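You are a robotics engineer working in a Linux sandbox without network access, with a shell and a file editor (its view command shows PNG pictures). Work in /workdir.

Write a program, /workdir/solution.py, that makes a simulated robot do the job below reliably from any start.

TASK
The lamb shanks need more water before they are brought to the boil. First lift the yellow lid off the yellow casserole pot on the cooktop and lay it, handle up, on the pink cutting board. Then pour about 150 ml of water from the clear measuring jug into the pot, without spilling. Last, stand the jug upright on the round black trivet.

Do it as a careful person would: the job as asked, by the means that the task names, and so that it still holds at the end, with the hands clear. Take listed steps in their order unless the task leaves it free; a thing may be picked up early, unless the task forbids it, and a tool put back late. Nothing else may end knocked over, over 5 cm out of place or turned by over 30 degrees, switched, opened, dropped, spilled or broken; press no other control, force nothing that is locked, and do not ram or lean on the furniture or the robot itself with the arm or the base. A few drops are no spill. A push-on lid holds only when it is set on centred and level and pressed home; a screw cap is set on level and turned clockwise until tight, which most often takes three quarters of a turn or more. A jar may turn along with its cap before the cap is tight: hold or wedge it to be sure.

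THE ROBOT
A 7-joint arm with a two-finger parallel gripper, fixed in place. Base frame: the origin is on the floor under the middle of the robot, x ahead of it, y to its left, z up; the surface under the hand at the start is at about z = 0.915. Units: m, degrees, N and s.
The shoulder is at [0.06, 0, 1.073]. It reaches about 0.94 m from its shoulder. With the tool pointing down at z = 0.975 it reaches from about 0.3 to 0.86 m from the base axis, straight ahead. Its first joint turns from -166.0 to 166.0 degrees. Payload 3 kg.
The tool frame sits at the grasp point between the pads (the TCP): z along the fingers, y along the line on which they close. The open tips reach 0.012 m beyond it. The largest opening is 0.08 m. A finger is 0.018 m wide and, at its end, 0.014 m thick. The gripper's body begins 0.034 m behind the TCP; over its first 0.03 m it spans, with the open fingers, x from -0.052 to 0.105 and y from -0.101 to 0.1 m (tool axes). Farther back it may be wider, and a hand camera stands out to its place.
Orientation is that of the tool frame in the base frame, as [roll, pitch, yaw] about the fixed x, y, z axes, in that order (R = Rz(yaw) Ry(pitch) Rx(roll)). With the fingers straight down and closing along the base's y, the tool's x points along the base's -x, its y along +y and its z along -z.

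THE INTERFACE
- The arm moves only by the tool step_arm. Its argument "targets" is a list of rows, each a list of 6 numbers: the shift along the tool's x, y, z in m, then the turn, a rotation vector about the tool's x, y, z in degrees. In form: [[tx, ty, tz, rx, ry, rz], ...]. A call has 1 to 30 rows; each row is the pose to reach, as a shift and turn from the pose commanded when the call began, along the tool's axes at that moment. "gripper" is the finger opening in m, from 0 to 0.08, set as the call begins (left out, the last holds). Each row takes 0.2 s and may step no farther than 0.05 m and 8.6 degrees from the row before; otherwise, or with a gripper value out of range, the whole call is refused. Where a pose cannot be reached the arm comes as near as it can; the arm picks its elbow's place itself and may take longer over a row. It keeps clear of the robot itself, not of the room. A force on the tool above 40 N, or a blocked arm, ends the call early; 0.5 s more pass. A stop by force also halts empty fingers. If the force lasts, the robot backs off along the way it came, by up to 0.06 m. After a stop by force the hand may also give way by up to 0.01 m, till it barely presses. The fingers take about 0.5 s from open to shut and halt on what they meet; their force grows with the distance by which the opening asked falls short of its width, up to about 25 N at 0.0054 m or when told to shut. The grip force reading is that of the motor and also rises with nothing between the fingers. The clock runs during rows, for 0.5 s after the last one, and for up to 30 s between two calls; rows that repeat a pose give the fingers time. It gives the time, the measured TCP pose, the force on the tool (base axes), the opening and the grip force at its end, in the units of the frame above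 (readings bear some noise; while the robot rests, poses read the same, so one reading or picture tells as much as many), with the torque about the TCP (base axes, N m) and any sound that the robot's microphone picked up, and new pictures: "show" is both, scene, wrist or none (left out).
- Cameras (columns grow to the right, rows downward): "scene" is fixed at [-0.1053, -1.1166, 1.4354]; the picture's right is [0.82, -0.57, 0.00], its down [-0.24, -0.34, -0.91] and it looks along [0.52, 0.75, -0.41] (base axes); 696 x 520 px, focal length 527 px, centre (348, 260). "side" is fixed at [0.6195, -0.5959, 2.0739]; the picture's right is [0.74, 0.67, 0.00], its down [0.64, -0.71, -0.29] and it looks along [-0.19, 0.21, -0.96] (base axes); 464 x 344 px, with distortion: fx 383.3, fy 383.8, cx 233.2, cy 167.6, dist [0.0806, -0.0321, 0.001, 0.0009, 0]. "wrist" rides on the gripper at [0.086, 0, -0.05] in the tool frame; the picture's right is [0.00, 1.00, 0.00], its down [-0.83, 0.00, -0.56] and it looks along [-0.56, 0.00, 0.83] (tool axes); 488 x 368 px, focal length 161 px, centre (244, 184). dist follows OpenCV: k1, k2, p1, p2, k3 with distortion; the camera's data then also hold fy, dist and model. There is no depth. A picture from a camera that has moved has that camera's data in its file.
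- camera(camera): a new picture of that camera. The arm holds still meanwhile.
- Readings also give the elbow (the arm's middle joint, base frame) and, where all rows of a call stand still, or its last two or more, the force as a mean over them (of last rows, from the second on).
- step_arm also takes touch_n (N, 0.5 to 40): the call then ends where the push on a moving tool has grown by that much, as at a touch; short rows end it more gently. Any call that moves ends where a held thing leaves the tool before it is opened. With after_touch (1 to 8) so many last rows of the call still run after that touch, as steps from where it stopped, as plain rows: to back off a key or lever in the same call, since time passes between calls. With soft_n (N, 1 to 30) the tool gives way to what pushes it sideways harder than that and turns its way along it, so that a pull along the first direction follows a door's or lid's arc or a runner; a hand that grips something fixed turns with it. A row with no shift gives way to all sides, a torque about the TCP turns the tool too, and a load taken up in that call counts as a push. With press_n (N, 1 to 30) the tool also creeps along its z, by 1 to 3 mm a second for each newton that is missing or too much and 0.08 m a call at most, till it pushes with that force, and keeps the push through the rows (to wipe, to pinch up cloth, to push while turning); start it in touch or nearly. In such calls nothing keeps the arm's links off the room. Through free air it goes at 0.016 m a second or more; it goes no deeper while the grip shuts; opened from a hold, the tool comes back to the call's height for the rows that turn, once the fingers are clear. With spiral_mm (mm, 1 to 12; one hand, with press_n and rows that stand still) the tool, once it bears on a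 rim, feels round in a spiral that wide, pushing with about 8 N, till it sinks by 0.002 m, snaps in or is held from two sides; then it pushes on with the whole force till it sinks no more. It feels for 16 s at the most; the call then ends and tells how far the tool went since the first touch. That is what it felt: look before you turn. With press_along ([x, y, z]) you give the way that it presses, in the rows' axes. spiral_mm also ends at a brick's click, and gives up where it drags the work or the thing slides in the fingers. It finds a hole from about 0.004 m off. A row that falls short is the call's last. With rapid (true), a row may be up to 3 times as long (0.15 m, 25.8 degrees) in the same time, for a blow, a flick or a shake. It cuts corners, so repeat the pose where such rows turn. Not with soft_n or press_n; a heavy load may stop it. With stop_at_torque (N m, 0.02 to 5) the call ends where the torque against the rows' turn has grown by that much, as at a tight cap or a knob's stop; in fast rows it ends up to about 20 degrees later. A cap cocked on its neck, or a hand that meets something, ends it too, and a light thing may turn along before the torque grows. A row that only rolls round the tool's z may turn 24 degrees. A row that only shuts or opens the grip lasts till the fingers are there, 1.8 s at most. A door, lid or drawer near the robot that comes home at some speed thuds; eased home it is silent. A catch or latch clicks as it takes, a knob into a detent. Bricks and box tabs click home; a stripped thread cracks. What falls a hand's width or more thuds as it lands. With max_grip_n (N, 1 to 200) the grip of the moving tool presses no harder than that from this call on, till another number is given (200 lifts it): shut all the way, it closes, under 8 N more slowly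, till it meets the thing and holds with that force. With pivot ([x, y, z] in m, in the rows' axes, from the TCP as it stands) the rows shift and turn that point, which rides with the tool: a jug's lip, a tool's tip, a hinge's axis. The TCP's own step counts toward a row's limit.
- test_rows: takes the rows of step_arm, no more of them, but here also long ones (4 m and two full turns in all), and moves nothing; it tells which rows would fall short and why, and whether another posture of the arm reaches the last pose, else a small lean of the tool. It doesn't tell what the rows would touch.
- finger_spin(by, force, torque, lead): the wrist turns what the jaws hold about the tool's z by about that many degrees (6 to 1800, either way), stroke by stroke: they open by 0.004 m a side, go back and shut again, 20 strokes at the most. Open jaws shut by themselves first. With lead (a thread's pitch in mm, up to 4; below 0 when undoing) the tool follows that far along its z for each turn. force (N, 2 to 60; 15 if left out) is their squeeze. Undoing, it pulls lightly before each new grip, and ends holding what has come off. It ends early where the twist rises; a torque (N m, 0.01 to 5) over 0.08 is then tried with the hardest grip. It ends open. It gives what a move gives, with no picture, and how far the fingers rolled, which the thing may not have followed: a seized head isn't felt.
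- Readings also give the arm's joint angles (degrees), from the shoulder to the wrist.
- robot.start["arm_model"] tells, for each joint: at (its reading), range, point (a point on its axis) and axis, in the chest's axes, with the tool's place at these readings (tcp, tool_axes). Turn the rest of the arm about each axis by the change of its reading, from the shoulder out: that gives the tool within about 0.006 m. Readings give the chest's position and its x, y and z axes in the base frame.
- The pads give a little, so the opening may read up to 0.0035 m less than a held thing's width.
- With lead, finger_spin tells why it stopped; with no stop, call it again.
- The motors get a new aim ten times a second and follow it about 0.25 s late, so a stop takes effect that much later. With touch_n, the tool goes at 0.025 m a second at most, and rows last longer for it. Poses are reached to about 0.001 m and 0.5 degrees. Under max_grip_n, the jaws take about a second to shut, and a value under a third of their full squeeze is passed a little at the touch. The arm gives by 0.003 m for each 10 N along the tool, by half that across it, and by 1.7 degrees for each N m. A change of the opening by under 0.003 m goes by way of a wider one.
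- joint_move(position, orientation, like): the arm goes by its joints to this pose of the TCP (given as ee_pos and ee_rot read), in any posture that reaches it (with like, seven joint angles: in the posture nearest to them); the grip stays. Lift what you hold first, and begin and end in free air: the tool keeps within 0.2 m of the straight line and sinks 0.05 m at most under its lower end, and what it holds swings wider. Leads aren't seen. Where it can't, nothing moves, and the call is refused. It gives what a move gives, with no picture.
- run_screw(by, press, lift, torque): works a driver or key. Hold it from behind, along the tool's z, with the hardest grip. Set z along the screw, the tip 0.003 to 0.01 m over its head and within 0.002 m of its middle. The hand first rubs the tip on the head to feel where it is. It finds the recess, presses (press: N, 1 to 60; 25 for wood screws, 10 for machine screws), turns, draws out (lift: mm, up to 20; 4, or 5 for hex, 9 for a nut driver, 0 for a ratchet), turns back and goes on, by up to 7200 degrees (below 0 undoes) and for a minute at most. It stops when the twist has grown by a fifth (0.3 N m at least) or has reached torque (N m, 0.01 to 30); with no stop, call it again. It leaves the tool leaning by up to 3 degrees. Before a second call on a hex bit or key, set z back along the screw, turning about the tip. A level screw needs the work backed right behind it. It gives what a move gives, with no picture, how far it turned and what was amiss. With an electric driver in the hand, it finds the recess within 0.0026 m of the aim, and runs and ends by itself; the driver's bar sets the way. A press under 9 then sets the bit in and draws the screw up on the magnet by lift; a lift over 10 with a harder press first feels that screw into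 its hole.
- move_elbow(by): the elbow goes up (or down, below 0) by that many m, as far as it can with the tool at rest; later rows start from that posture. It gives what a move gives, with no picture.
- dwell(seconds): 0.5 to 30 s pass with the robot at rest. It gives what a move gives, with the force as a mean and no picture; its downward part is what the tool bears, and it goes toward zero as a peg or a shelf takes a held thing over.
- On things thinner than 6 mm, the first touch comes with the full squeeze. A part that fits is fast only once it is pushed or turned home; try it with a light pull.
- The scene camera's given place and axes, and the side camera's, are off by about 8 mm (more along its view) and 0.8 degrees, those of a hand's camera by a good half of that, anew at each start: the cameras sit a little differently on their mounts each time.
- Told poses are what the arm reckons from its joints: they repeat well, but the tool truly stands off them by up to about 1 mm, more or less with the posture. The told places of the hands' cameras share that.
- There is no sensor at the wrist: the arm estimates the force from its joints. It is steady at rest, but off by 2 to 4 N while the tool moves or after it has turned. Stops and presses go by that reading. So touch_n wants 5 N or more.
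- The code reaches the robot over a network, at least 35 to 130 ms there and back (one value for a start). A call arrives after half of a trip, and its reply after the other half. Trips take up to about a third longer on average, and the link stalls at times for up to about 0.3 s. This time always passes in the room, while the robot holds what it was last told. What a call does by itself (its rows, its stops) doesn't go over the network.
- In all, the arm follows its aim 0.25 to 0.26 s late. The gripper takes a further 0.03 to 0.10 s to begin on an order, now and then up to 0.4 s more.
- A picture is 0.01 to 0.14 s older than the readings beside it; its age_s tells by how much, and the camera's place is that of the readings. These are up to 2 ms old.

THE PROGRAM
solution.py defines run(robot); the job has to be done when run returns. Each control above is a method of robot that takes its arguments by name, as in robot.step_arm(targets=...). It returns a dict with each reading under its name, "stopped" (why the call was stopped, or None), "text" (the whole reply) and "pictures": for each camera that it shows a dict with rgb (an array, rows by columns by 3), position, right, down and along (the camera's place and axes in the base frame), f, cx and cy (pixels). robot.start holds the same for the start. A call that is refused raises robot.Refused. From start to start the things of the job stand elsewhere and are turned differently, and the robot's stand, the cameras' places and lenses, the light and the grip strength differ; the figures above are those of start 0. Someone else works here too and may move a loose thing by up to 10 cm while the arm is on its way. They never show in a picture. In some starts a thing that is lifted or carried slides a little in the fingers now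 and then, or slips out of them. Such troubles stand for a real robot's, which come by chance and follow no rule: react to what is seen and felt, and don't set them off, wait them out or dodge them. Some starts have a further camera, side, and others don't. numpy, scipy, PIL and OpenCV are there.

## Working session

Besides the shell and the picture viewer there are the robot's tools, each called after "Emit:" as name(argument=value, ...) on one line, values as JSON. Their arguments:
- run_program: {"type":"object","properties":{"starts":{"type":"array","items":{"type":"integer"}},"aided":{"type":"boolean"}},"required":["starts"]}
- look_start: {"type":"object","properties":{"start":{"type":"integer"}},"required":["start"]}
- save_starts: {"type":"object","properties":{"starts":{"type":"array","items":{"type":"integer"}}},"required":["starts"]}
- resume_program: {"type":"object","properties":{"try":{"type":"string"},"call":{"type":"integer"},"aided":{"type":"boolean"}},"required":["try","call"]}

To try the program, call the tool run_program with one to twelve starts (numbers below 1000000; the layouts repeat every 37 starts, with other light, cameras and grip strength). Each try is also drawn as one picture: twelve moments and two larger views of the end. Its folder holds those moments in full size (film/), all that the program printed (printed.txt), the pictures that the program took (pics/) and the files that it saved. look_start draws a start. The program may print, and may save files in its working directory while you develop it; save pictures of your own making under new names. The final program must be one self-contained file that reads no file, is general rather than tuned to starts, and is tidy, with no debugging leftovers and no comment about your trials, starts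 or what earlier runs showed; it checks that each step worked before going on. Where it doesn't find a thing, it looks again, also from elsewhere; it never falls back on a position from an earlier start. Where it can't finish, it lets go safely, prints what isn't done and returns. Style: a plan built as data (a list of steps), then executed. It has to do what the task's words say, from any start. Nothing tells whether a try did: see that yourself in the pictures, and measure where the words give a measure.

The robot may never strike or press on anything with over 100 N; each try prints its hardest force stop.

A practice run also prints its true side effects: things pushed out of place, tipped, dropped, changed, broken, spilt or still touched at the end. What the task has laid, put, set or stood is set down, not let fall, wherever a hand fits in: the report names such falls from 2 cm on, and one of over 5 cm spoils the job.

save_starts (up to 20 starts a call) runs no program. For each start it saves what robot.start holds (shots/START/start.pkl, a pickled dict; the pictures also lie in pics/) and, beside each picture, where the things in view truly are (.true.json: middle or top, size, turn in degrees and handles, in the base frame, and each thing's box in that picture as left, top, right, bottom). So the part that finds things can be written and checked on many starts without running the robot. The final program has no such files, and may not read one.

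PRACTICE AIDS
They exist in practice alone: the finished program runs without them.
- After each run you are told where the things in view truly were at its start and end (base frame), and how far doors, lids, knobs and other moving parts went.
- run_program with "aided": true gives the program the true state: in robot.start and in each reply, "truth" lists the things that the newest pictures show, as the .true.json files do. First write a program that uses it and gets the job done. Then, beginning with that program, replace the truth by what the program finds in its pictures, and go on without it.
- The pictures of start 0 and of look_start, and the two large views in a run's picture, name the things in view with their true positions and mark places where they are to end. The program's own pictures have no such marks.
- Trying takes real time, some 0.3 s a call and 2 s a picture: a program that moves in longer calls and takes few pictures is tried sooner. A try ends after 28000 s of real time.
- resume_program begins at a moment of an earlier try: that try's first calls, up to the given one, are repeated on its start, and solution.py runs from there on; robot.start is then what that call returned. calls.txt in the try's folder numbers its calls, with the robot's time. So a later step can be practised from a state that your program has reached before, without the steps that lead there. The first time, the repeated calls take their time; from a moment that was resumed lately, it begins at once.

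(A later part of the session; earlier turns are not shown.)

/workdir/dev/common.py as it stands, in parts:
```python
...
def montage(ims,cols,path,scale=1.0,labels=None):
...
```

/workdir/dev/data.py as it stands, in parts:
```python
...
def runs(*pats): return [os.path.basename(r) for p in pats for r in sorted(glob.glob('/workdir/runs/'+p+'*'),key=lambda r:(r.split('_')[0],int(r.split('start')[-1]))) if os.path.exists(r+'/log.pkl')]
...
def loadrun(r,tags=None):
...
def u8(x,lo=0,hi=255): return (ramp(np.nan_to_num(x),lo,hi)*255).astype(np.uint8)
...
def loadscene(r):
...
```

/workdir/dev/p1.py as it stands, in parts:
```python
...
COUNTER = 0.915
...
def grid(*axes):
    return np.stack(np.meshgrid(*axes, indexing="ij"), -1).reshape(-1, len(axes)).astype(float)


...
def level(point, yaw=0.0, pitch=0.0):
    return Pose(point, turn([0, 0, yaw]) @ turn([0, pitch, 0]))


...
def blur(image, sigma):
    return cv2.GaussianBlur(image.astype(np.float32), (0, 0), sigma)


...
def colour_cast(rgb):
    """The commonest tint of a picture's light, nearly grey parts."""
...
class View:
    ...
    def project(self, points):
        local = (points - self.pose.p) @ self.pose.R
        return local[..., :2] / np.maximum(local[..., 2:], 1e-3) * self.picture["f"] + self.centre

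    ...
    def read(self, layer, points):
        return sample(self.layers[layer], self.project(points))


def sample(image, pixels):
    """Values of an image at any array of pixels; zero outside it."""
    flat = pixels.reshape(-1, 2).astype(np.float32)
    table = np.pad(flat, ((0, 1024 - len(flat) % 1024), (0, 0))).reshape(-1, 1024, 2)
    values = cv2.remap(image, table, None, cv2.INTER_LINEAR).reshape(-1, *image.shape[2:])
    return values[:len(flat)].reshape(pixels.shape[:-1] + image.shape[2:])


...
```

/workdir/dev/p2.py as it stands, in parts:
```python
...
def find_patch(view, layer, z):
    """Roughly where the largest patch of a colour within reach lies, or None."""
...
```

```bash
cd /workdir/dev && cat p4.py
```

```text
# ---------------------------------------------------------------- choosing grips, places and ways

def cheapest(choices):
    """The one of least cost among (cost, choice) pairs."""
    choices = list(choices)
    if not choices:
        raise Trouble("there is no place for it")
    return min(choices, key=score_of)[1]


def lid_places(board, room, failed):
    """Costs and poses of the lid on the board: near its middle, well borne and clear of other things."""
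    offsets = np.arange(-0.04, 0.041, 0.01)
    for x, y, yaw in grid(offsets, offsets, range(0, 360, 10)):
        lid = board * level((x, y, LID_HEIGHT), yaw)
        rim = lid(LID_RIM)
        borne = np.flatnonzero((abs(board.inverse()(rim)[:, :2]) < BOARD_HALF - 0.006).all(1)) / len(rim)
        if np.hypot(x, y) < 0.043 and len(borne) > 2 and np.diff(np.r_[borne, borne[0] + 1]).max() < 0.4:
            gap = room.gap(rim).min()
            tried = sum(norm(other(LID_RIM) - rim[0]).min() < 0.015 for other in failed)
            yield (30 * np.hypot(x, y) + 5 / len(borne) + 2 * tried
                   + 15 * max(0, 0.04 - gap) + 200 * max(0, 0.015 - gap)), lid


def lid_place(places, grip):
    return min(((cost + strain(lid * grip + 0.04 * UP), lid) for cost, lid in places), key=score_of)


def lid_grips(lid, places):
    """Costs of gripping the handle either way round, with the hand leaning along it."""
    for lean in range(-35, 31, 5):
        grip = downward(-0.0115 * UP, 0, lean)
        cost = lid_place(places, grip)[0] + max(0.04 * lean, -0.015 * lean)
        for way in (lid, lid * level((0, 0, 0), 180)):
            yield cost + strain(way * grip + 0.02 * UP), (way, grip)


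def wall_grip(side):
    """A pinch of the jug's flared wall on one side of the handle, with the camera over the handle."""
    angle = 180 - 32 * side
    wall = Pose(0.0568 * heading(angle) + 0.117 * UP, turn(4 * heading(angle + 90)))
    return wall * downward((0, 0, 0), angle + 90 * side)


# Only the first of these keeps the wrist well inside its range while the jug is tilted.
POURING_GRIP, TURNING_GRIP = wall_grip(1), wall_grip(-1)


def hanging(jug, grip):
    """The jug tipped on the edge of its foot, as far as reach allows, so that it hangs nearly under the pinch.

    Its weight then does not pry the fingers apart, and it does not rock if it slides.
    """
    edge = -JUG_FOOT * unit(at_height(grip.p, 0))
    tipped = (jug * Pose(edge, turn(lean * unit(np.cross(UP, edge)))) * Pose(-edge) for lean in range(27, 0, -1))
    return next((pose for pose in tipped if strain(pose * grip) < 1.5), jug)


def jug_turns(jug, obstacles):
    """Costs of turning the jug on the spot so that both grips suit it and its handle stands free."""
    for angle in range(-170, 181, 10):
        turned = jug * level((0, 0, 0), angle)
        crowding = sum(ramp(apart(turned(JUG_HANDLE[-1]), point), 0.22, 0.12) for point in obstacles)
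        yield strain(turned * POURING_GRIP) + strain(turned * TURNING_GRIP) + 2 * crowding + 0.002 * abs(angle), turned


def jug_places(trivet, grip, tool):
    """Costs and poses of the jug on the trivet."""
    for offset, yaw in grid(np.arange(0, 0.036, 0.005), range(0, 360, 10)):
        jug = level(trivet.p - offset * heading(bearing(trivet.p)), yaw)
        twist = posture(jug * grip)[1] - posture(tool)[1]
        yield strain(jug * grip + 0.02 * UP) + 40 * offset + 0.002 * abs(twist), jug


def detours(start, goal, grip, obstacles):
    """Costs of tucking a swing in, so that the held thing passes the obstacles at a distance."""
    for tuck in np.arange(0, 0.25, 0.03):
        curve = swing(start, goal, grip, tuck)
        path = np.array([(curve(t) * grip.inverse()).p for t in np.linspace(0, 1, 25)])
        yield 0.01 * tuck + sum(ramp(apart(path, point), 0.29, 0) ** 2 for point in obstacles).sum(), tuck


def tilt_that_leaves(millilitres):
    """The jug's tilt at which that much water stays below its spout."""
    def held(tilt):
        depth = np.arange(0.0005, JUG_HEIGHT - JUG_FLOOR, 0.001)
        chord = np.clip((JUG_SPOUT - depth / np.tan(np.radians(tilt))) / JUG_BORE, -1, 1)
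        return 1e3 * JUG_BORE ** 2 * (np.arccos(chord) - chord * np.sqrt(1 - chord ** 2)).sum()

    return brentq(lambda tilt: held(tilt) - max(millilitres, 5), 1, 90)


def pouring(pot, tilt, back=0.0):
    """The jug tilted along the pot, its foot above the rim and its lip so far short of the middle."""
    side = bearing(pot.p)
    yaw = side + 180 + np.clip((pot.yaw - side) % 180, 45, 90) - 10 * ramp(apart(pot.p, SHOULDER), 0.72, 0.82)
    height = POT_HEIGHT + 0.025 + JUG_HEIGHT * np.cos(np.radians(tilt + 8))
    return level(pot.p - back * heading(side) + height * UP, yaw, tilt) * Pose(-JUG_LIP)


# ---------------------------------------------------------------- the job

AMOUNT, TOLERANCE = 150, 22
SURVEY_HEIGHT, LID_CARRY, JUG_CARRY = COUNTER + 0.405, COUNTER + 0.26, COUNTER + 0.042

# A finder's score must pass sure. The thing is looked at from that height and gaze, once for each twist.
Thing = namedtuple("Thing", "name finder sure height gaze twists")
LID = Thing("lid", find_lid, 0.33, 0.2, 30, (50, -40))
POT = Thing("pot", find_pot, 0.28, 0.38, 20, (-25, 25))
JUG = Thing("jug", find_jug, 0.42, 0.29, 22, (-60, 60, 170))
BOARD = Thing("board", find_board, 0.4, 0.36, 20, (0, 40))
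TRIVET = Thing("trivet", find_trivet, 0.52, 0.3, 20, (0,))


class Job:
    """What is known of the things, and the actions that the plan is made of."""

    def __init__(self, robot):
        self.arm, self.poses, self.views = Arm(robot), {}, []
        self.room, self.failed_places = None, []
        self.held, self.grip, self.first_grip, self.trail, self.regrips = None, None, None, [], Counter()
        self.fillings, self.water, self.pours = [], None, 0

    # Looking

    def spot(self, thing, colour, z):
        """A rough place from the fixed camera, or else from the hand camera in several places."""
        place = find_patch(self.arm.look("scene"), colour, z)
        for angle in bearing(self.arm.tool.p) + np.array([0, -30, -60, 30, 60]):
            if place is None:
                place = find_patch(self.arm.look_from(around(0.45, angle, SURVEY_HEIGHT), 0, 25), colour, z)
        if place is None:
            raise Trouble(f"the {thing.name} is not to be seen")
        self.poses[thing] = Pose(place)

    def sweep(self):
        """Views of the counter round the board, on to the side away from the pot."""
        board = self.poses[BOARD].p
        away, far = np.sign(bearing(board) - bearing(self.poses[POT].p)), apart(board, SHOULDER)
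        stations = [(0.5, -8, -30, 15), (0.36, 5, 40, 10), (0.5, 30, 100, 10),
                    (0.68, 25, 170, 5), (far - 0.1, 8, 140, 5), (far - 0.18, -4, 60, 20)]
        return [self.arm.look_from(around(distance, bearing(board) + away * angle, SURVEY_HEIGHT), twist, gaze)
                for distance, angle, twist, gaze in stations]

    def search(self, thing, views):
        """Takes the likeliest place of a thing in wide views."""
        middle, half = np.mean([view.pose.p for view in views], 0), 0.6
        if thing is POT:
            middle, half = self.poses[POT].p, 0.2
        self.poses[thing] = thing.finder(views, at_height(middle, COUNTER), half)[1]

    def locate(self, thing):
        """Measures a thing from close by. Where it isn't, searches the counter and looks from other sides."""
        for attempt, turned in enumerate((0, -20, 15, -35)):
            near = self.poses[thing].p
            self.views = [self.arm.look_at(near, thing.height, twist + turned, thing.gaze) for twist in thing.twists]
            score, pose = thing.finder(self.views, near, 0.15 if thing is POT else 0.26)
            if score > thing.sure:
                self.poses[thing] = pose
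                if apart(pose.p, near) < 0.07:
                    return pose
            elif attempt % 2 == 0:
                self.search(thing, self.sweep())
        raise Trouble(f"the {thing.name} is not to be seen")

    def has_moved(self, thing):
        """Whether the fixed camera shows the thing in a new place, which is then noted."""
        known = self.poses[thing]
        score, pose = thing.finder([self.arm.look("scene")], known.p, 0.13 if thing is POT else 0.28)
        turned = thing is BOARD and abs(wrap(2 * (pose.yaw - known.yaw))) > 30
        moved = score > thing.sure and (apart(pose.p, known.p) > 0.02 or turned)
        if moved:
            self.poses[thing] = pose
        return moved

    def gauge(self, views, jug):
        score, water = find_water(views, jug)
        if score > 0.25:
            self.water = water
            if not self.pours:
                self.fillings.append((score, water))
        elif self.water is None:
            raise Trouble("the water line is not to be seen")

    def filling(self):
        """What the jug held at first, by the clearest reading."""
        return best_of(self.fillings)[1]

    def poured_enough(self, tolerance=TOLERANCE):
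        """Each pour to the right tilt makes a low reading likelier to be the gauge's fault."""
        return self.filling() - self.water > AMOUNT - tolerance * np.sqrt(self.pours)

    # Handling

    def in_hand(self):
        return self.arm.tool * self.grip.inverse()

    def slung(self, pose):
        """Where the tool is when it carries the held thing at a pose."""
        if self.held is JUG and pose.tilt < 10:
            pose = hanging(pose, self.grip)
        return within_reach(pose * self.grip)

    def holds(self):
        return 0.0012 < self.arm.opening < 0.027 or self.arm.load > 9

    def obstacles(self):
        return SHOULDER, self.poses[POT].p, self.poses[LID].p

    def take(self, thing, pose, grip, opening, fit, slack):
        """Grips a thing and lifts it free, after a last look to see that it is still there."""
        arm, goal = self.arm, pose * grip
        arm.unwind(30)
        arm.swing(within_reach(goal * Pose(-0.09 * UP)))
        arm.move(within_reach(goal * Pose(-0.055 * UP)), rest=2, gripper=opening)
        score, seen = fit([arm.look()], pose)
        if score < 0.6 * thing.sure or (abs(pose.inverse()(seen.p)) > slack).any():
            raise Trouble(f"the {thing.name} is no longer where it was")
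        if arm.move(goal, 0.005, rest=1, touch_n=9) and norm(arm.tool.p - goal.p) > 0.005:
            raise Trouble("the fingers met something on the way")
        self.held, self.grip, self.first_grip, self.trail = thing, grip, grip, [pose, pose + 0.042 * UP]
        arm.fingers(0)
        for lifted in (pose + 0.008 * UP, self.trail[1]):
            arm.swing(self.slung(lifted), grip, speed=0.3)
        self.check_grip()

    def check_grip(self, regrip=True):
        """Notes how the thing sits in the fingers now, and asks for a fresh grip if it has slid far.

        A jug whose outline fits nowhere is taken to hang by the fingertips.
        """
        def filled_jug_edges(views, jug):
            return jug_edges(views, jug) + 2 * water_edges(views, jug, self.water)

        if not self.holds():
            raise Trouble(f"the {self.held.name} is not in the fingers")
        score, seen = find_slip(self.arm.look(), self.first_grip, lid_edges if self.held is LID else filled_jug_edges)
        if score < (0.22 if self.held is JUG else 0.3):
            seen = self.arm.tool * self.first_grip.inverse() + (-0.03 if self.held is JUG else 0) * UP
        slip = (seen * self.first_grip).inverse() * self.arm.tool
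        extent = max(norm(slip.p) / 0.011, norm(rotvec(slip.R)) / 5)
        self.grip = self.first_grip * slip if extent > 0.6 else self.first_grip
        if extent > 1 and regrip and self.regrips[self.held] < 4:
            self.regrips[self.held] += 1
            raise Trouble(f"the {self.held.name} has slid in the fingers")

    def convey(self, pose):
        """Takes the held thing to a pose; the jug, which goes low, is kept away from the pot and the lid."""
        goal, tuck = self.slung(pose), 0
        if self.held is JUG and max(pose.tilt, self.in_hand().tilt) < 40:
            tuck = cheapest(detours(self.arm.tool, goal, self.grip, self.obstacles()))
        self.arm.swing(goal, self.grip, tuck, 0.6)
        if not self.holds():
            raise Trouble(f"the {self.held.name} is not in the fingers")

    def carry(self, *poses):
        for pose in poses:
            self.trail.append(pose)
            self.convey(pose)

    def retrace(self, count):
        for _ in range(count):
            self.trail.pop()
            self.convey(self.trail[-1])

    def lower(self, pose):
        """Lowers the held thing, righting it low down, till something bears it. Tells how far above the pose."""
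        arm, goal, slung = self.arm, pose * self.grip, self.slung(pose)
        touch, gap = (14, 0.025) if self.held is LID else (7, 0.012)
        touched = arm.follow(divide(swing(arm.tool, slung + gap * UP, self.grip), 0.005, 2), touch_n=touch)
        if self.held is JUG:
            arm.swing(goal + (arm.tool.p - slung.p) * UP, self.grip, speed=0.3)
        if not touched:
            arm.move(goal + -0.04 * UP, 0.003, touch_n=touch)
        if arm.tool.p[2] > goal.p[2] + 0.005:
            arm.move(Pose(at_height(arm.tool.p, goal.p[2] - 0.04), arm.tool.R), 0.003, touch_n=touch)
        return arm.tool.p[2] - goal.p[2]

    def release(self):
        self.poses[self.held] = self.in_hand()
        opening, self.held = 0.07 if self.held is LID else 0.03, None
        self.arm.fingers(opening)
        self.arm.withdraw()

    def put(self, pose):
        self.check_grip(regrip=False)
        if self.lower(pose) > 0.025:
            raise Trouble(f"something is in the way of the {self.held.name}")
        self.release()

    def let_go(self):
        """Puts a held thing back the way it came, or else down where it is, and draws the hand away."""
        try:
            if self.held and self.holds():
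                self.retrace(len(self.trail) - 2)
                self.put(self.trail[0])
        except Trouble as trouble:
            print(f"Could not put it back: {trouble}")
        try:
            if self.held:
                there = self.in_hand()
                below = level(at_height(there.p, COUNTER + LID_HEIGHT * (self.held is LID)), there.yaw)
                if self.holds():
                    self.lower(below)
                    self.release()
                else:
                    self.poses[self.held], self.held = below, None
            self.arm.move(within_reach(self.arm.tool + max(0, COUNTER + 0.23 - self.arm.tool.p[2]) * UP), 0.01)
        except Trouble as trouble:
            print(f"Could not draw the hand away: {trouble}")

    # The steps

    def duck(self):
        self.arm.move(Pose(at_height(self.arm.tool.p, COUNTER + 0.32), self.arm.tool.R))

    def survey(self):
        self.spot(LID, "yellow", COUNTER + 0.13)
        self.spot(BOARD, "pink", BOARD_TOP)
        self.poses[POT] = Pose(at_height(self.poses[LID].p, COUNTER))
        scene, views = self.arm.look("scene"), self.sweep()
        middle = np.mean([view.pose.p for view in views], 0)
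        self.arm.mounts = {"wrist": calibrate(views, middle), "scene": calibrate([scene], middle, views)}
        for thing in (JUG, TRIVET):
            self.search(thing, views)
        score, self.poses[BOARD] = find_board(views, self.poses[BOARD].p, 0.35)
        if score < 0.85:
            self.locate(BOARD)
            views = self.sweep()
        self.room = Room(views, self.poses[BOARD])

    def places_for_lid(self):
        return list(lid_places(self.poses[BOARD], self.room, self.failed_places))

    def pick_up_lid(self):
        lid, grip = cheapest(lid_grips(self.locate(LID), self.places_for_lid()))
        self.take(LID, lid, grip, 0.04, fit_lid, (0.02, 0.007, 0.008))

    def lay_lid(self):
        lid, board = self.in_hand(), self.poses[BOARD].p
        lane = min(apart(lid.p, SHOULDER), apart(board, SHOULDER), 0.7) - 0.08
        self.carry(level(at_height(lid.p, LID_CARRY), lid.yaw),
                   level(around(lane, bearing(lid.p), LID_CARRY), lid.yaw))
        for _ in range(3):
            self.has_moved(BOARD)
            _, goal = lid_place(self.places_for_lid(), self.grip)
            self.carry(level(around(lane, bearing(goal.p), LID_CARRY), goal.yaw),
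                       level(at_height(goal.p, LID_CARRY), goal.yaw))
            if not self.has_moved(BOARD):
                self.failed_places.append(goal)
                return self.put(goal)
            self.retrace(1)
        raise Trouble("the board does not stay put")

    def check_lid(self):
        lid = self.locate(LID)
        offset = abs(self.poses[BOARD].inverse()(lid.p) - LID_HEIGHT * UP)
        if lid.tilt > 3.5 or (offset > np.r_[0.7 * BOARD_HALF, 0.007]).any():
            raise Trouble("it does not lie flat on the board")

    def find_pot_and_trivet(self):
        self.locate(POT)
        self.locate(TRIVET)

    def inspect_jug(self):
        jug = self.locate(JUG)
        self.gauge(self.views, jug)
        return jug

    def pick_up_jug(self):
        jug = self.inspect_jug()
        if strain(jug * POURING_GRIP) > 0.7 + strain(jug * TURNING_GRIP):
            self.take(JUG, jug, TURNING_GRIP, 0.028, fit_jug, 0.006)
            turned = cheapest(jug_turns(jug, self.obstacles()))
            self.carry(turned + 0.04 * UP)
            self.put(turned)
            jug = self.inspect_jug()
        self.take(JUG, jug, POURING_GRIP, 0.028, fit_jug, 0.006)

    def bring_over_pot(self, tilt):
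        """Stops in front of the pot, where the jug can be stood if need be, then tilts it and moves in."""
        for _ in range(3):
            pot = self.poses[POT]
            stop = level(pot.p - 0.27 * heading(bearing(pot.p)), pouring(pot, 0).yaw)
            self.carry(level(at_height(stop.p, JUG_CARRY), stop.yaw))
            self.trail = [stop, self.trail[-1]]
            self.check_grip()
            self.carry(pouring(pot, tilt, 0.24), pouring(pot, tilt))
            if not self.has_moved(POT):
                return pot
            self.retrace(2)
        raise Trouble("the pot does not stay put")

    def pour(self):
        if self.poured_enough():
            return
        rest = self.filling() - AMOUNT
        first, last = tilt_that_leaves(self.filling()), tilt_that_leaves(rest) + 0.6 * self.pours
        pot = self.bring_over_pot(first - 6)
        tilts = np.r_[np.arange(first - 4, first, 2), np.arange(first, last, 0.5), [last] * 15,
                      np.linspace(last, first - 6, 9)]
        way = [within_reach(pouring(pot, tilt) * self.grip) for tilt in tilts]
        if apart((way[2] * self.grip.inverse())(JUG_LIP), pot.p) > 0.06:
            raise Trouble("the pot is out of reach")
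        self.pours, self.water = self.pours + 1, rest
        self.arm.follow(way)
        self.retrace(2)
        self.check_grip()
        self.gauge([self.arm.look()], self.in_hand())
        if not self.poured_enough(2 * TOLERANCE):
            raise Trouble("too little water has left the jug")

    def stand_jug(self):
        for _ in range(3):
            self.has_moved(TRIVET)
            goal = cheapest(jug_places(self.poses[TRIVET], self.grip, self.arm.tool))
            short = goal.p + 0.17 * unit(at_height(SHOULDER - goal.p, 0)) * ramp(apart(goal.p, SHOULDER), 0.35, 0.52)
            self.carry(level(at_height(short, JUG_CARRY), goal.yaw))
            self.check_grip(regrip=False)
            if not self.has_moved(TRIVET):
                self.carry(level(at_height(goal.p, JUG_CARRY), goal.yaw))
                if not self.has_moved(TRIVET):
                    return self.put(goal)
        raise Trouble("the trivet does not stay put")

    def check_jug(self):
        jug = self.inspect_jug()
        if apart(jug.p, self.poses[TRIVET].p) > 0.05 or abs(jug.p[2] - TRIVET_TOP) > 0.009:
            raise Trouble("it does not stand on the trivet")
        if not self.poured_enough():
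            raise Trouble("too little water has left the jug")
        print(f"Poured about {self.filling() - self.water:.0f} ml.")

    def clear_away(self):
        self.arm.swing(viewpoint(around(0.42, bearing(self.arm.tool.p), SURVEY_HEIGHT), 60, 25))


# After trouble, the plan is taken up again so many steps back.
Step = namedtuple("Step", "aim action back")
PLAN = [
    Step("come down from under the hood", Job.duck, 0),
    Step("look over the counter", Job.survey, 0),
    Step("lift the lid off the pot", Job.pick_up_lid, 0),
    Step("lay the lid on the board", Job.lay_lid, 1),
    Step("make sure of the lid", Job.check_lid, 2),
    Step("find the open pot and the trivet", Job.find_pot_and_trivet, 0),
    Step("pick up the jug", Job.pick_up_jug, 0),
    Step("pour the water into the pot", Job.pour, 1),
    Step("stand the jug on the trivet", Job.stand_jug, 2),
    Step("make sure of the jug and the amount", Job.check_jug, 3),
    Step("take the hand clear", Job.clear_away, 0),
]


def run(robot):
    job, index, setbacks = Job(robot), 0, Counter()
    while index < len(PLAN):
        step = PLAN[index]
        try:
            step.action(job)
            index += 1
        except Trouble as trouble:
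            print(f"Could not {step.aim}: {trouble}")
            job.let_go()
            setbacks[step] += 1
            if setbacks[step] > 5:
                print("Not done:", "; ".join(left.aim for left in PLAN[index:]))
                return
            index -= step.back
    print("Done.")
```

```bash
cd /workdir/dev && cat logw.py data.py brief.sh; ls ../runs/036_start5059 ../runs/036_start5059/pics | head -30; grep -n '^@' ../runs/036_start5059/printed.txt | head -20
```

```text
import pickle, sys, time, traceback
_STEPS={s.action.__name__ for s in PLAN}|{'let_go'}
def _tag():
    fr=sys._getframe(2); t=[]
    while fr:
        if type(fr.f_locals.get('self')).__name__=='Job' and fr.f_code.co_name[0]!='<': t.append(fr.f_code.co_name)
        fr=fr.f_back
    return '.'.join(dict.fromkeys(t[-1:]+t[:1]))
class Logged:
    def __init__(s,r):
        s.r=r; s.start=r.start; s.Refused=r.Refused; s.log=[('start',dict(r.start))]
    def __getattr__(s,n):
        def f(**k):
            o=getattr(s.r,n)(**k); tag=_tag()
            s.log.append((tag,dict(o)))
            if 'ee_pos' in o: print('#',len(s.log)-1,tag,'t',o['clock'],o['ee_pos'],o['ee_rot'],'F',o['wrist_force'],'w',o['width'],o['finger_force'],'q',[round(q) for q in o['joint angles']],(o['stopped'] or '')[:100],[k for k in o if k.startswith('out of')] or '', {k:v for k,v in o.items() if 'sound' in k or 'heard' in k} or '')
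            return o
        return f
def _fmt(x):
    if isinstance(x,Pose): return '%s y%.1f t%.1f'%(np.round(x.p,4),x.yaw,x.tilt)
    if isinstance(x,tuple): return ' '.join(map(_fmt,x))
    return str(np.round(x,4))
def _spy(f):
    def g(*a,**k):
        t=time.time(); r=f(*a,**k); x=''
        if f.__name__=='find_slip': s=a[1].inverse()*r[1].inverse()*a[0].tool; x='SLIP %.0f %.0f'%(-1000*norm(s.p)*np.sign(s.p[2]),rotvec(s.R)[1])
        if f.__name__=='find_water': x='ML %.0f'%r[1]
        if sys._getframe(1).f_code.co_name not in ('<genexpr>','find_jug'): print('@',len(_L.log)-1,_tag(),f.__name__,_fmt(r),x,'%.1fs'%(time.time()-t))
        return r
    return g
for _n in 'find_lid find_pot find_jug find_board find_trivet find_slip find_water fit_lid fit_jug calibrate'.split(): globals()[_n]=_spy(globals()[_n])
for _n in 'LID POT JUG BOARD TRIVET'.split(): globals()[_n]=globals()[_n]._replace(finder=globals()['find_'+_n.lower()])
_run=run
def run(robot):
    global _L
    np.set_printoptions(precision=4,suppress=True,linewidth=200)
    _L=Logged(robot)
    try: _run(_L)
    except Exception: print(traceback.format_exc())
    finally:
        pickle.dump(_L.log,open('log.pkl','wb')); print(' '*2500)
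import pickle,os,glob,time,sys
from common import montage
import numpy as np
np.set_printoptions(precision=3,suppress=True,linewidth=200)
for f in sorted(glob.glob('/workdir/dev/p[0-9].py')): exec(compile(open(f).read(),f,'exec'))
def runs(*pats): return [os.path.basename(r) for p in pats for r in sorted(glob.glob('/workdir/runs/'+p+'*'),key=lambda r:(r.split('_')[0],int(r.split('start')[-1]))) if os.path.exists(r+'/log.pkl')]
NAMES={'casserole lid':'lid','casserole pot':'pot','measuring jug':'jug','pink cutting board':'board','trivet':'trivet'}
def loadrun(r,tags=None):
    L=pickle.load(open(f'/workdir/runs/{r}/log.pkl','rb')); cast=colour_cast(L[0][1]['pictures']['wrist']['rgb'])
    cf=f'/tmp/mount_{r}.npy'; mount=np.load(cf) if os.path.exists(cf) else None
    V=[];K={}
    for t,o in L[::-1]:
        for x in o.get('truth',[]):
            if x['name'] in NAMES: K[NAMES[x['name']]]=x
    for i,(t,o) in enumerate(L):
        if 'ee_pos' in o: last=o
        for x in o.get('truth',[]):
            if x['name'] in NAMES: K[NAMES[x['name']]]=x
        if 'wrist' in o.get('pictures',{}) and (tags is None or mount is None or t in tags):
            v=View(o['pictures']['wrist'],np.zeros(6) if mount is None else mount,cast,Pose(last['ee_pos'],Rotation.from_euler('xyz',last['ee_rot'],degrees=True).as_matrix()),last['width'])
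            v.tag=t; v.i=i; v.K=dict(K); v.o=o; v.run=r; V.append(v)
    if mount is None:
        np.save(cf,calibrate([v for v in V if v.tag in ('survey','survey.sweep')][:6],np.mean([v.pose.p for v in V if v.tag in ('survey','survey.sweep')],0))); return loadrun(r,tags)
    return V
def tjug(v):
    j=v.K['jug']; return level(at_height(np.array(j['centre'])-.0155*heading(j['yaw']),j['foot_top_z'][0]),j['yaw']+180)
def u8(x,lo=0,hi=255): return (ramp(np.nan_to_num(x),lo,hi)*255).astype(np.uint8)
def dots(im,uv,col,k=1,r=1):
    for u in np.atleast_2d(uv): cv2.circle(im,tuple(int(a) for a in np.clip(np.round((u+.5)*k-.5),-9999,9999)),r,col,-1)
def loadscene(r):
    L=pickle.load(open(f'/workdir/runs/{r}/log.pkl','rb')); cast=colour_cast(L[0][1]['pictures']['scene']['rgb']); V=[];K={}
    for t,o in L[::-1]:
        for x in o.get('truth',[]):
            if x['name'] in NAMES: K[NAMES[x['name']]]=x
    for i,(t,o) in enumerate(L):
        for x in o.get('truth',[]):
            if x['name'] in NAMES: K[NAMES[x['name']]]=x
        if 'scene' in o.get('pictures',{}):
            v=View(o['pictures']['scene'],cast=cast); v.tag=t; v.i=i; v.K=dict(K); V.append(v)
    return V
def tc(t): return np.array(t.get('centre',t.get('top')))
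for d in /workdir/runs/$1_*; do echo "== $(basename $d): $(grep -E 'find_water' $d/printed.txt | awk '{printf "%s(%.2f) ", $8,$5}') SLIP $(grep SLIP $d/printed.txt | sed -E 's/.*find_slip (0\...|-0...).*SLIP (\S+) (\S+).*/\1:\2,\3/' | tr '\n' ' ')"; grep -v '^[#@]' $d/printed.txt | grep -v '^ *$' | grep -v -E '^Done|Traceback|dumped|in run|_run\(|step.action|in _dump|\^\^' | cut -c1-170; done
../runs/036_start5059:
calls.txt
film
film.png
log.pkl
pics
printed.txt
solution.py

../runs/036_start5059/pics:
000_scene.json
000_scene.png
000_side.json
000_side.png
000_wrist.json
000_wrist.png
001_wrist.json
001_wrist.png
002_scene.json
002_scene.png
004_scene.json
004_scene.png
005_scene.json
005_scene.png
006_scene.json
006_scene.png
008_wrist.json
008_wrist.png
011_wrist.json
011_wrist.png
8:@ 18 survey calibrate [ 0.      0.0008  0.0008 -0.2559 -0.0079  0.0541]  1.5s
9:@ 18 survey calibrate [ 0.0028  0.0014 -0.0005  0.7816 -0.5286 -0.362 ]  1.2s
10:@ 18 survey.search find_jug 0.6666 [0.3711 0.2563 0.9164] y129.5 t0.0  0.9s
11:@ 18 survey.search find_trivet 0.7872 [ 0.5738 -0.0818  0.933 ] y4.0 t0.0  0.5s
12:@ 18 survey find_board 0.9486 [0.7329 0.3209 0.929 ] y25.0 t0.0  0.2s
15:@ 22 pick_up_lid.locate find_lid 0.1485 [0.6685 0.2692 0.9924] y20.8 t5.6  0.7s
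22:@ 34 pick_up_lid.search find_lid 0.1484 [1.0312 0.2824 0.9737] y26.7 t25.1  3.2s
25:@ 38 pick_up_lid.locate find_lid 0.2526 [0.9793 0.2572 1.0143] y25.8 t14.8  0.6s
28:@ 42 pick_up_lid.locate find_lid 0.2037 [1.1476 0.3031 1.0192] y18.5 t16.8  0.6s
35:@ 54 pick_up_lid.search find_lid 0.1468 [1.0328 0.2823 0.9716] y25.4 t26.6  3.1s
38:@ 58 pick_up_lid.locate find_lid 0.1933 [0.9872 0.2653 0.9941] y22.2 t21.1  0.6s
43:@ 63 pick_up_lid.locate find_lid 0.1511 [0.9482 0.2022 1.088 ] y166.1 t5.4  0.9s
50:@ 75 pick_up_lid.search find_lid 0.1512 [1.0307 0.282  0.9723] y25.5 t26.7  3.3s
53:@ 79 pick_up_lid.locate find_lid 0.2178 [0.9919 0.2626 0.9882] y26.4 t13.6  0.7s
56:@ 83 pick_up_lid.locate find_lid 0.3102 [1.1038 0.32   1.0211] y14.9 t10.7  0.6s
63:@ 95 pick_up_lid.search find_lid 0.1647 [1.1    0.3331 1.0092] y44.9 t13.4  3.1s
66:@ 99 pick_up_lid.locate find_lid 0.1874 [0.9669 0.2552 1.0347] y18.7 t22.1  0.7s
71:@ 104 pick_up_lid.locate find_lid 0.1657 [0.9326 0.2102 1.1086] y168.5 t13.6  0.7s
78:@ 116 pick_up_lid.search find_lid 0.1385 [1.0336 0.2832 0.9767] y26.6 t21.9  3.3s
81:@ 120 pick_up_lid.locate find_lid 0.2461 [0.9798 0.2575 1.0145] y25.3 t13.5  0.6s
```

```bash
cd /workdir/dev && cat > t30.py <<'E'
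from data import *
r='036_start5059'
V=loadrun(r)[:10]; S=loadscene(r)
print(V[0].K)
ims=[]
for v in [S[2]]+V[:10]:
    print(v.tag,v.i)
    ims+= [cv2.resize(v.picture['rgb'],(488,368)), cv2.resize(cv2.cvtColor(u8(v.layers['yellow'],0,1),cv2.COLOR_GRAY2RGB),(488,368))]
print(find_patch(S[2],'yellow',COUNTER+.13), colour_cast(S[2].picture['rgb']), colour_cast(V[0].picture['rgb']))
montage(ims,4,'/tmp/a.png',0.8)
E
python3 t30.py
```

```text
{'lid': {'name': 'casserole lid', 'centre': [0.45, 0.579, 1.06], 'size': [0.284, 0.208, 0.074], 'yaw': -74.0, 'tilt': 8, 'foot_top_z': [1.001, 1.119], 'handles': [[0.455, 0.578, 1.091]]}, 'board': {'name': 'pink cutting board', 'centre': [0.735, 0.323, 0.922], 'size': [0.25, 0.17, 0.014], 'yaw': 24.0, 'tilt': 0, 'foot_top_z': [0.915, 0.929]}, 'jug': {'name': 'measuring jug', 'centre': [0.381, 0.245, 0.987], 'size': [0.173, 0.12, 0.145], 'yaw': -50.0, 'tilt': 0, 'foot_top_z': [0.915, 1.06], 'handles': [[0.432, 0.184, 0.995]]}, 'pot': {'name': 'casserole pot', 'centre': [0.415, 0.604, 0.97], 'size': [0.313, 0.202, 0.11], 'yaw': -60.0, 'tilt': 0, 'foot_top_z': [0.915, 1.025], 'handles': [[0.342, 0.731, 1.012], [0.489, 0.477, 1.012]]}, 'trivet': {'name': 'trivet', 'top': [0.576, -0.081, 0.933], 'size': [0.122, 0.122], 'yaw': -178.0}}
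survey.spot 4
start 0
__init__ 1
survey.sweep 8
survey.sweep 10
survey.sweep 12
survey.sweep 14
survey.sweep 16
survey.sweep 18
pick_up_lid.locate 20
pick_up_lid.locate 22
[0.504 0.518 1.045] [1.035 1.    0.976] [1.034 1.    1.037]
```

View /tmp/a.png

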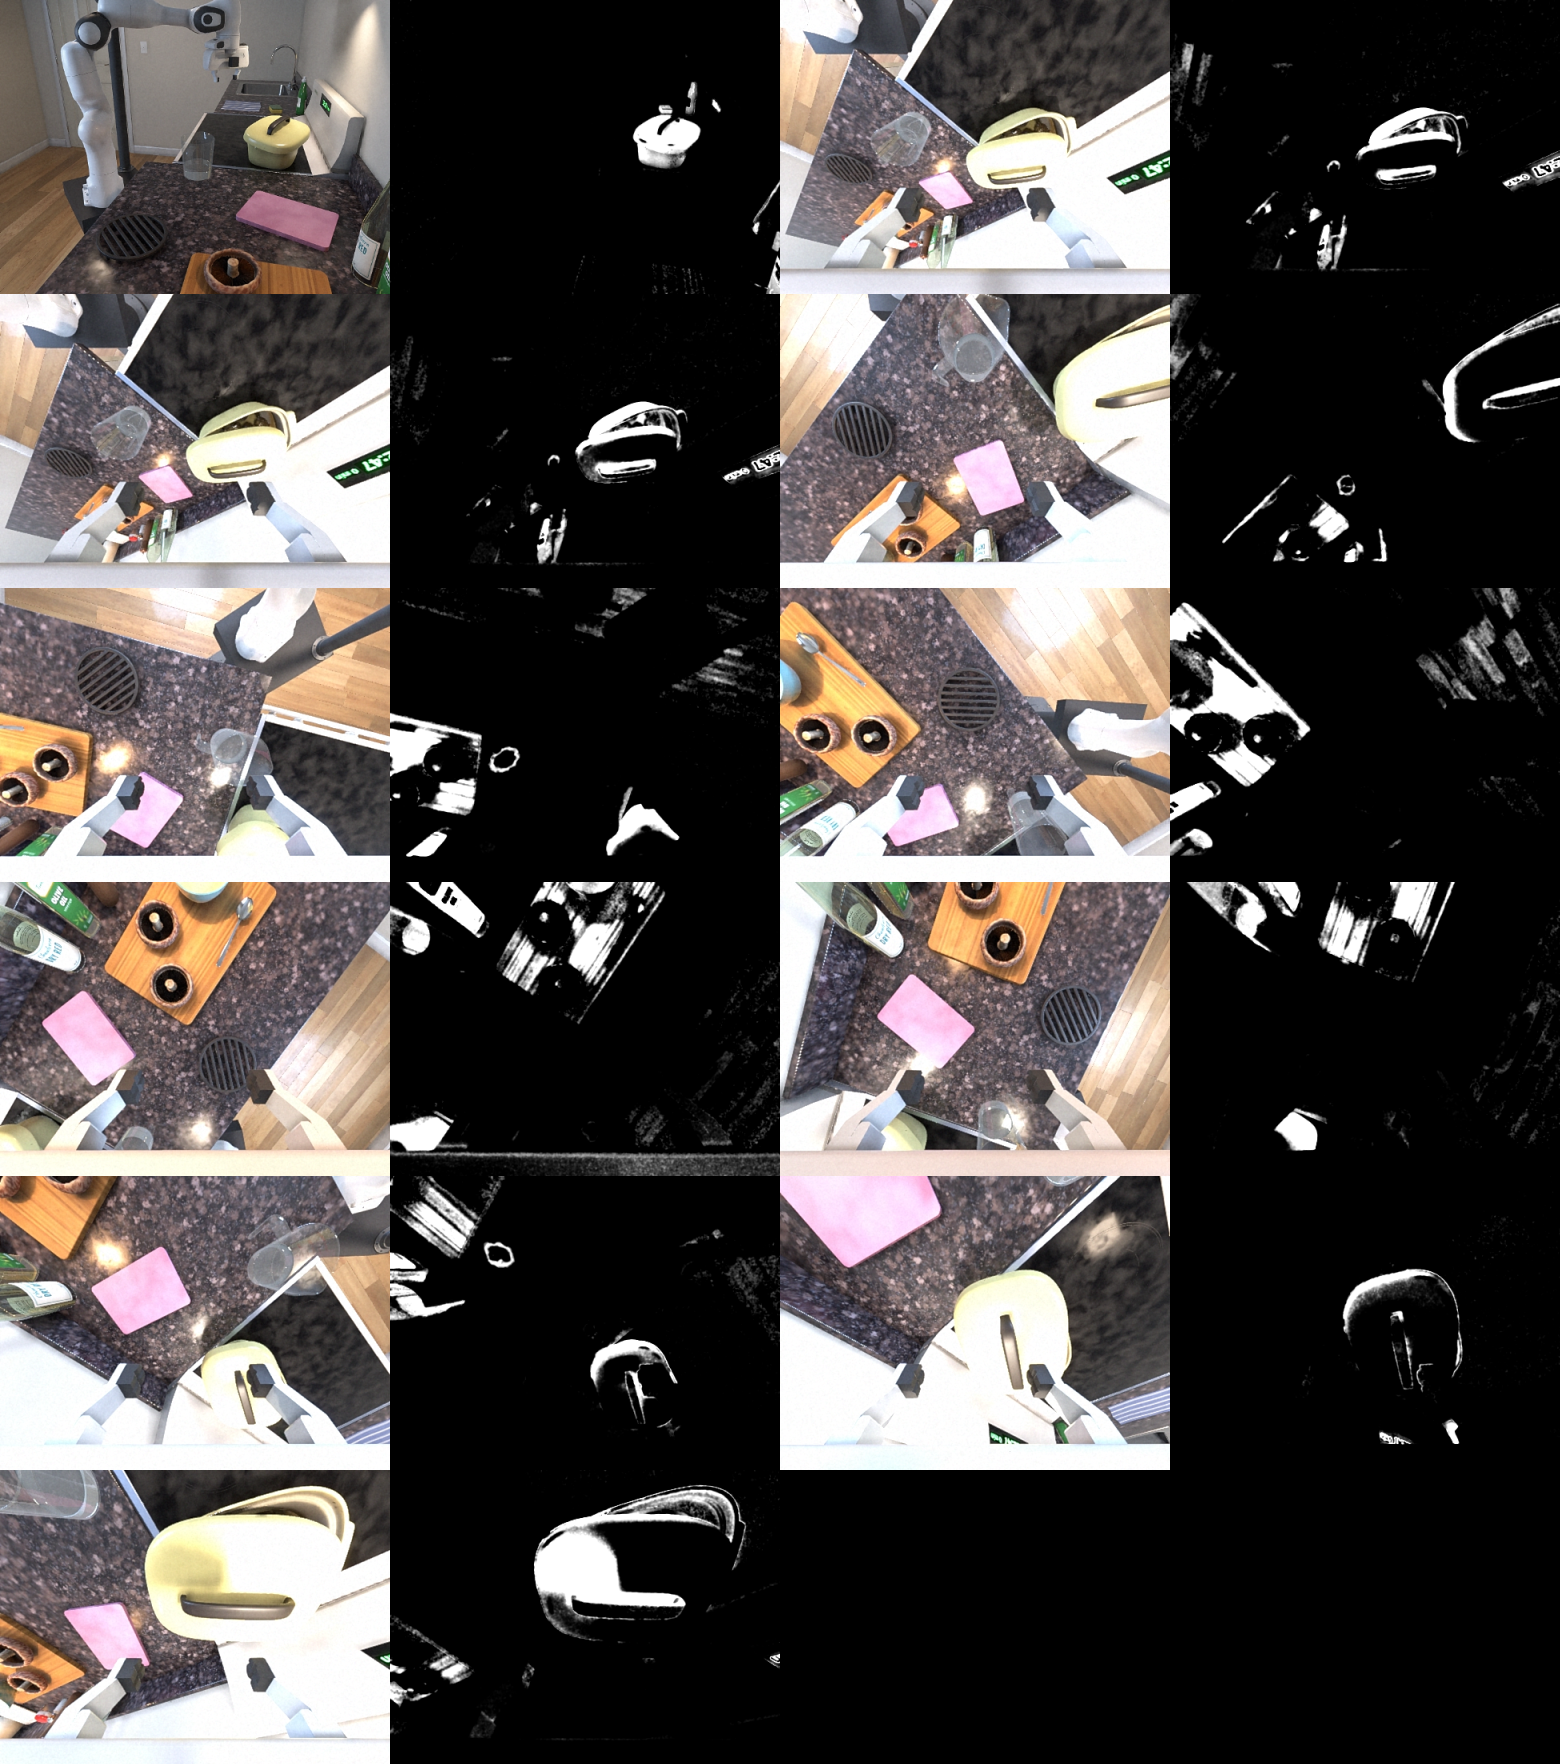

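```bash
cd /workdir/dev && cat > t31.py <<'E'
from data import *
def tlid(v):
    t=v.K['lid']; return np.array(t['handles'][0]),t['yaw'],t['tilt']
for r in runs('036','032'):
    V=[v for v in loadrun(r,['pick_up_lid.locate','check_lid.locate'])][:4]
    for v in V:
        p,yaw,tilt=tlid(v); L=level(p,yaw)
        pts=L(grid((-.07,0,.07),(-.045,.045),(-.034,)))
        raw=sample(blur(v.picture['rgb'],1.5),v.project(pts))
        print(r,v.tag,v.i,np.round(colour_cast(v.picture['rgb']),2),' '.join('%d,%d,%d'%tuple(c) for c in raw), np.round(v.read('yellow',pts),1))
E
python3 t31.py
```

```text
036_start5009 pick_up_lid.locate 20 [0.96 1.   1.05] 174,191,208 244,233,166 221,209,148 224,213,151 253,254,251 206,196,137 [0. 1. 1. 1. 0. 1.]
036_start5009 pick_up_lid.locate 22 [0.99 1.   1.02] 252,242,173 254,248,178 254,253,214 232,223,157 217,206,145 217,206,144 [1.  1.  0.3 1.  1.  1. ]
036_start5009 pick_up_lid.locate 24 [0.98 1.   1.03] 249,239,173 250,238,171 248,243,195 227,217,153 211,202,143 205,195,135 [1. 1. 1. 1. 1. 1.]
036_start5009 pick_up_lid.locate 26 [1. 1. 1.] 254,253,183 252,252,181 243,231,162 229,219,156 221,211,150 218,206,146 [1. 1. 1. 1. 1. 1.]
036_start5027 pick_up_lid.locate 20 [1.06 1.   1.01] 254,254,235 251,250,231 254,254,253 254,254,208 254,253,190 254,251,184 [0.  0.  0.  0.7 1.  1. ]
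036_start5027 pick_up_lid.locate 22 [1.05 1.   0.99] 253,237,167 200,191,146 254,242,170 128,114,85 232,208,142 225,203,141 [1.  1.  1.  0.7 1.  1. ]
036_start5027 check_lid.locate 46 [1.01 1.   1.02] 226,202,143 235,211,151 222,197,138 216,192,134 217,192,135 211,186,129 [1. 1. 1. 1. 1. 1.]
036_start5027 check_lid.locate 48 [1.07 1.   1.  ] 245,220,155 251,225,156 239,208,146 235,210,146 252,223,158 231,204,142 [1. 1. 1. 1. 1. 1.]
036_start5038 pick_up_lid.locate 20 [1.   1.   1.13] 246,246,212 247,247,215 246,248,254 243,232,183 171,159,122 232,215,164 [0.8 0.7 0.  1.  1.  1. ]
036_start5038 pick_up_lid.locate 22 [1.01 1.   1.13] 231,212,163 174,168,150 251,242,196 116,108,92 191,176,135 216,200,156 [1.  0.9 1.  0.6 1.  1. ]
036_start5038 check_lid.locate 46 [0.99 1.   1.14] 180,164,129 181,163,125 178,161,125 122,110,89 184,163,126 131,116,92 [1.  1.  1.  0.9 1.  1. ]
036_start5038 check_lid.locate 48 [1.01 1.   1.13] 182,165,129 182,165,127 203,176,138 171,155,119 183,161,124 170,150,114 [1.  1.  0.8 1.  1.  1. ]
036_start5047 pick_up_lid.locate 20 [0.96 1.   1.07] 254,254,254 254,254,254 254,254,254 254,254,228 254,254,217 254,254,200 [0.  0.  0.  0.2 0.7 1. ]
036_start5047 pick_up_lid.locate 22 [0.95 1.   1.07] 247,254,224 106,101,90 245,249,193 93,90,78 232,230,170 225,222,166 [0.3 0.  1.  0.1 1.  1. ]
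036_start5047 check_lid.locate 44 [0.96 1.   1.09] 210,201,150 210,200,151 213,207,155 200,194,148 250,254,254 197,192,146 [1. 1. 1. 1. 0. 1.]
036_start5047 check_lid.locate 46 [0.98 1.   1.1 ] 213,205,154 254,250,210 208,201,152 197,191,145 210,206,154 200,195,149 [1.  0.8 1.  1.  1.  1. ]
036_start5056 pick_up_lid.locate 20 [1.03 1.   0.97] 254,254,200 254,254,207 254,254,254 254,252,176 253,238,161 254,241,161 [0.7 0.3 0.  1.  1.  1. ]
036_start5056 pick_up_lid.locate 22 [1.04 1.   0.95] 180,163,106 247,246,197 189,172,113 232,224,160 203,187,123 247,227,152 [1.  0.6 1.  1.  1.  1. ]
036_start5056 check_lid.locate 44 [1.05 1.   0.98] 206,185,124 203,181,120 209,185,123 153,136,93 254,239,173 187,163,107 [1. 1. 1. 1. 1. 1.]
036_start5056 check_lid.locate 46 [1.06 1.   0.95] 191,171,113 191,171,112 197,173,114 192,167,110 196,172,112 193,164,106 [1. 1. 1. 1. 1. 1.]
036_start5059 pick_up_lid.locate 20 [1.09 1.   1.02] 98,93,89 253,254,254 254,254,254 254,253,254 254,254,244 254,254,251 [0. 0. 0. 0. 0. 0.]
036_start5059 pick_up_lid.locate 22 [1.07 1.   1.04] 254,253,254 253,253,253 254,253,254 253,253,253 231,218,151 254,254,237 [0. 0. 0. 0. 1. 0.]
036_start5059 pick_up_lid.locate 36 [1.12 1.   1.02] 0,0,0 0,0,0 0,0,0 0,0,0 0,0,0 0,0,0 [0. 0. 0. 0. 0. 0.]
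036_start5059 pick_up_lid.locate 38 [1.09 1.   1.04] 0,0,0 0,0,0 0,0,0 0,0,0 0,0,0 0,0,0 [0. 0. 0. 0. 0. 0.]
032_start38 pick_up_lid.locate 19 [0.98 1.   1.07] 253,254,196 233,230,187 254,252,188 251,241,174 254,243,183 244,227,156 [1. 1. 1. 1. 1. 1.]
032_start38 pick_up_lid.locate 21 [1.01 1.   1.03] 254,254,217 103,90,79 254,254,189 87,77,67 254,239,168 241,224,159 [0.6 0.  1.  0.  1.  1. ]
032_start38 pick_up_lid.locate 23 [0.98 1.   1.05] 254,254,210 254,254,198 254,254,253 249,236,168 235,221,154 234,217,150 [0.9 1.  0.  1.  1.  1. ]
032_start38 pick_up_lid.locate 25 [1.03 1.   0.99] 253,252,192 254,254,200 154,143,97 254,242,171 175,163,113 248,227,159 [1. 1. 1. 1. 1. 1.]
032_start39 pick_up_lid.locate 19 [1.01 1.   0.97] 233,233,175 234,237,184 232,237,224 228,221,156 215,205,141 215,204,138 [1. 1. 0. 1. 1. 1.]
032_start39 pick_up_lid.locate 21 [1.   1.   0.99] 225,224,167 95,91,63 221,214,150 63,58,44 206,197,134 31,33,36 [1.  0.5 1.  0.  1.  0. ]
032_start39 pick_up_lid.locate 23 [1.01 1.   0.98] 240,238,175 240,242,185 240,238,184 236,230,162 240,244,227 225,214,145 [1. 1. 1. 1. 0. 1.]
032_start39 pick_up_lid.locate 25 [1.   1.   0.98] 226,227,174 140,138,108 221,215,153 157,152,110 207,198,135 209,199,134 [1. 1. 1. 1. 1. 1.]
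032_start60 pick_up_lid.locate 24 [1.03 1.   0.98] 253,250,206 254,251,210 253,250,213 253,246,182 253,246,197 253,237,166 [0.7 0.5 0.4 1.  1.  1. ]
032_start60 pick_up_lid.locate 26 [1.04 1.   0.98] 253,253,240 159,149,126 254,254,187 147,139,111 253,253,184 252,251,179 [0.  0.3 1.  0.7 1.  1. ]
032_start60 check_lid.locate 48 [1.04 1.   0.99] 221,199,139 204,181,121 199,180,126 196,174,117 202,182,124 217,189,126 [1. 1. 1. 1. 1. 1.]
032_start60 check_lid.locate 50 [1.05 1.   0.97] 212,191,129 202,179,120 200,179,122 252,234,180 203,183,127 210,184,121 [1.  1.  1.  0.9 1.  1. ]
032_start62 pick_up_lid.locate 35 [0.96 1.   1.04] 254,254,254 254,254,254 254,254,254 254,254,234 254,254,241 254,254,208 [0.  0.  0.  0.1 0.  0.9]
032_start62 pick_up_lid.locate 37 [0.96 1.   1.04] 254,254,254 176,175,165 215,218,155 170,170,156 254,254,224 253,253,215 [0.  0.  1.  0.2 0.3 0.7]
032_start62 check_lid.locate 59 [1.01 1.   1.07] 217,218,161 254,254,225 216,216,157 220,220,158 227,227,166 215,213,151 [1.  0.3 1.  1.  1.  1. ]
032_start62 check_lid.locate 61 [0.96 1.   1.07] 214,216,160 226,225,162 220,220,161 220,220,158 210,211,154 254,250,194 [1. 1. 1. 1. 1. 1.]
032_start63 pick_up_lid.locate 19 [0.96 1.   1.02] 248,237,161 253,243,166 254,254,238 226,216,147 204,196,135 207,197,133 [1. 1. 0. 1. 1. 1.]
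032_start63 pick_up_lid.locate 21 [0.98 1.   1.  ] 234,224,154 147,139,101 221,210,143 86,81,63 192,184,126 182,174,122 [1.  0.9 1.  0.3 1.  1. ]
032_start63 check_lid.locate 46 [0.93 1.   1.07] 156,145,100 161,153,107 157,148,100 155,150,104 173,166,114 177,170,125 [1. 1. 1. 1. 1. 1.]
032_start63 check_lid.locate 48 [0.98 1.   1.  ] 155,142,98 154,146,102 152,142,97 144,140,97 159,152,104 149,144,98 [1. 1. 1. 1. 1. 1.]
032_start64 pick_up_lid.locate 19 [0.98 1.   1.04] 237,232,168 237,236,179 234,226,166 229,220,155 217,205,144 218,206,142 [1. 1. 1. 1. 1. 1.]
032_start64 pick_up_lid.locate 21 [0.98 1.   1.04] 228,230,185 211,210,160 222,213,151 206,199,142 174,164,112 204,193,132 [1. 1. 1. 1. 1. 1.]
032_start64 check_lid.locate 45 [0.91 1.   1.13] 170,157,110 155,141,96 173,159,118 150,137,94 165,152,105 170,152,102 [1. 1. 1. 1. 1. 1.]
032_start64 check_lid.locate 47 [0.98 1.   1.05] 157,144,99 138,126,86 150,137,93 146,129,88 149,137,95 147,130,86 [1. 1. 1. 1. 1. 1.]
032_start65 pick_up_lid.locate 19 [1.03 1.   0.98] 244,233,173 245,235,180 244,235,204 236,219,154 225,207,147 223,204,139 [1.  1.  0.3 1.  1.  1. ]
032_start65 pick_up_lid.locate 21 [1.04 1.   0.98] 247,238,184 110,98,79 241,225,159 96,86,67 208,189,130 214,196,137 [1.  0.  1.  0.2 1.  1. ]
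032_start65 check_lid.locate 44 [1.03 1.   1.  ] 174,151,102 217,184,127 168,148,102 188,168,116 182,164,113 193,173,120 [1.  0.8 1.  1.  1.  1. ]
032_start65 check_lid.locate 46 [1.03 1.   1.01] 183,157,106 189,163,110 185,162,110 183,163,112 177,160,110 185,166,114 [1. 1. 1. 1. 1. 1.]
032_start66 pick_up_lid.locate 19 [1.04 1.   0.97] 254,241,169 254,241,169 254,254,249 242,219,145 173,156,102 225,200,132 [1. 1. 0. 1. 1. 1.]
032_start66 pick_up_lid.locate 21 [1.07 1.   0.94] 136,120,78 241,225,157 132,118,76 220,199,133 119,108,72 205,181,120 [1. 1. 1. 1. 1. 1.]
032_start66 check_lid.locate 43 [1.02 1.   1.  ] 157,139,92 155,135,89 159,139,91 86,74,51 222,187,133 114,96,65 [1.  1.  1.  0.5 0.6 0.9]
032_start66 check_lid.locate 45 [1.05 1.   0.98] 172,151,100 177,155,101 175,152,100 175,149,98 168,145,94 173,146,94 [1. 1. 1. 1. 1. 1.]
```

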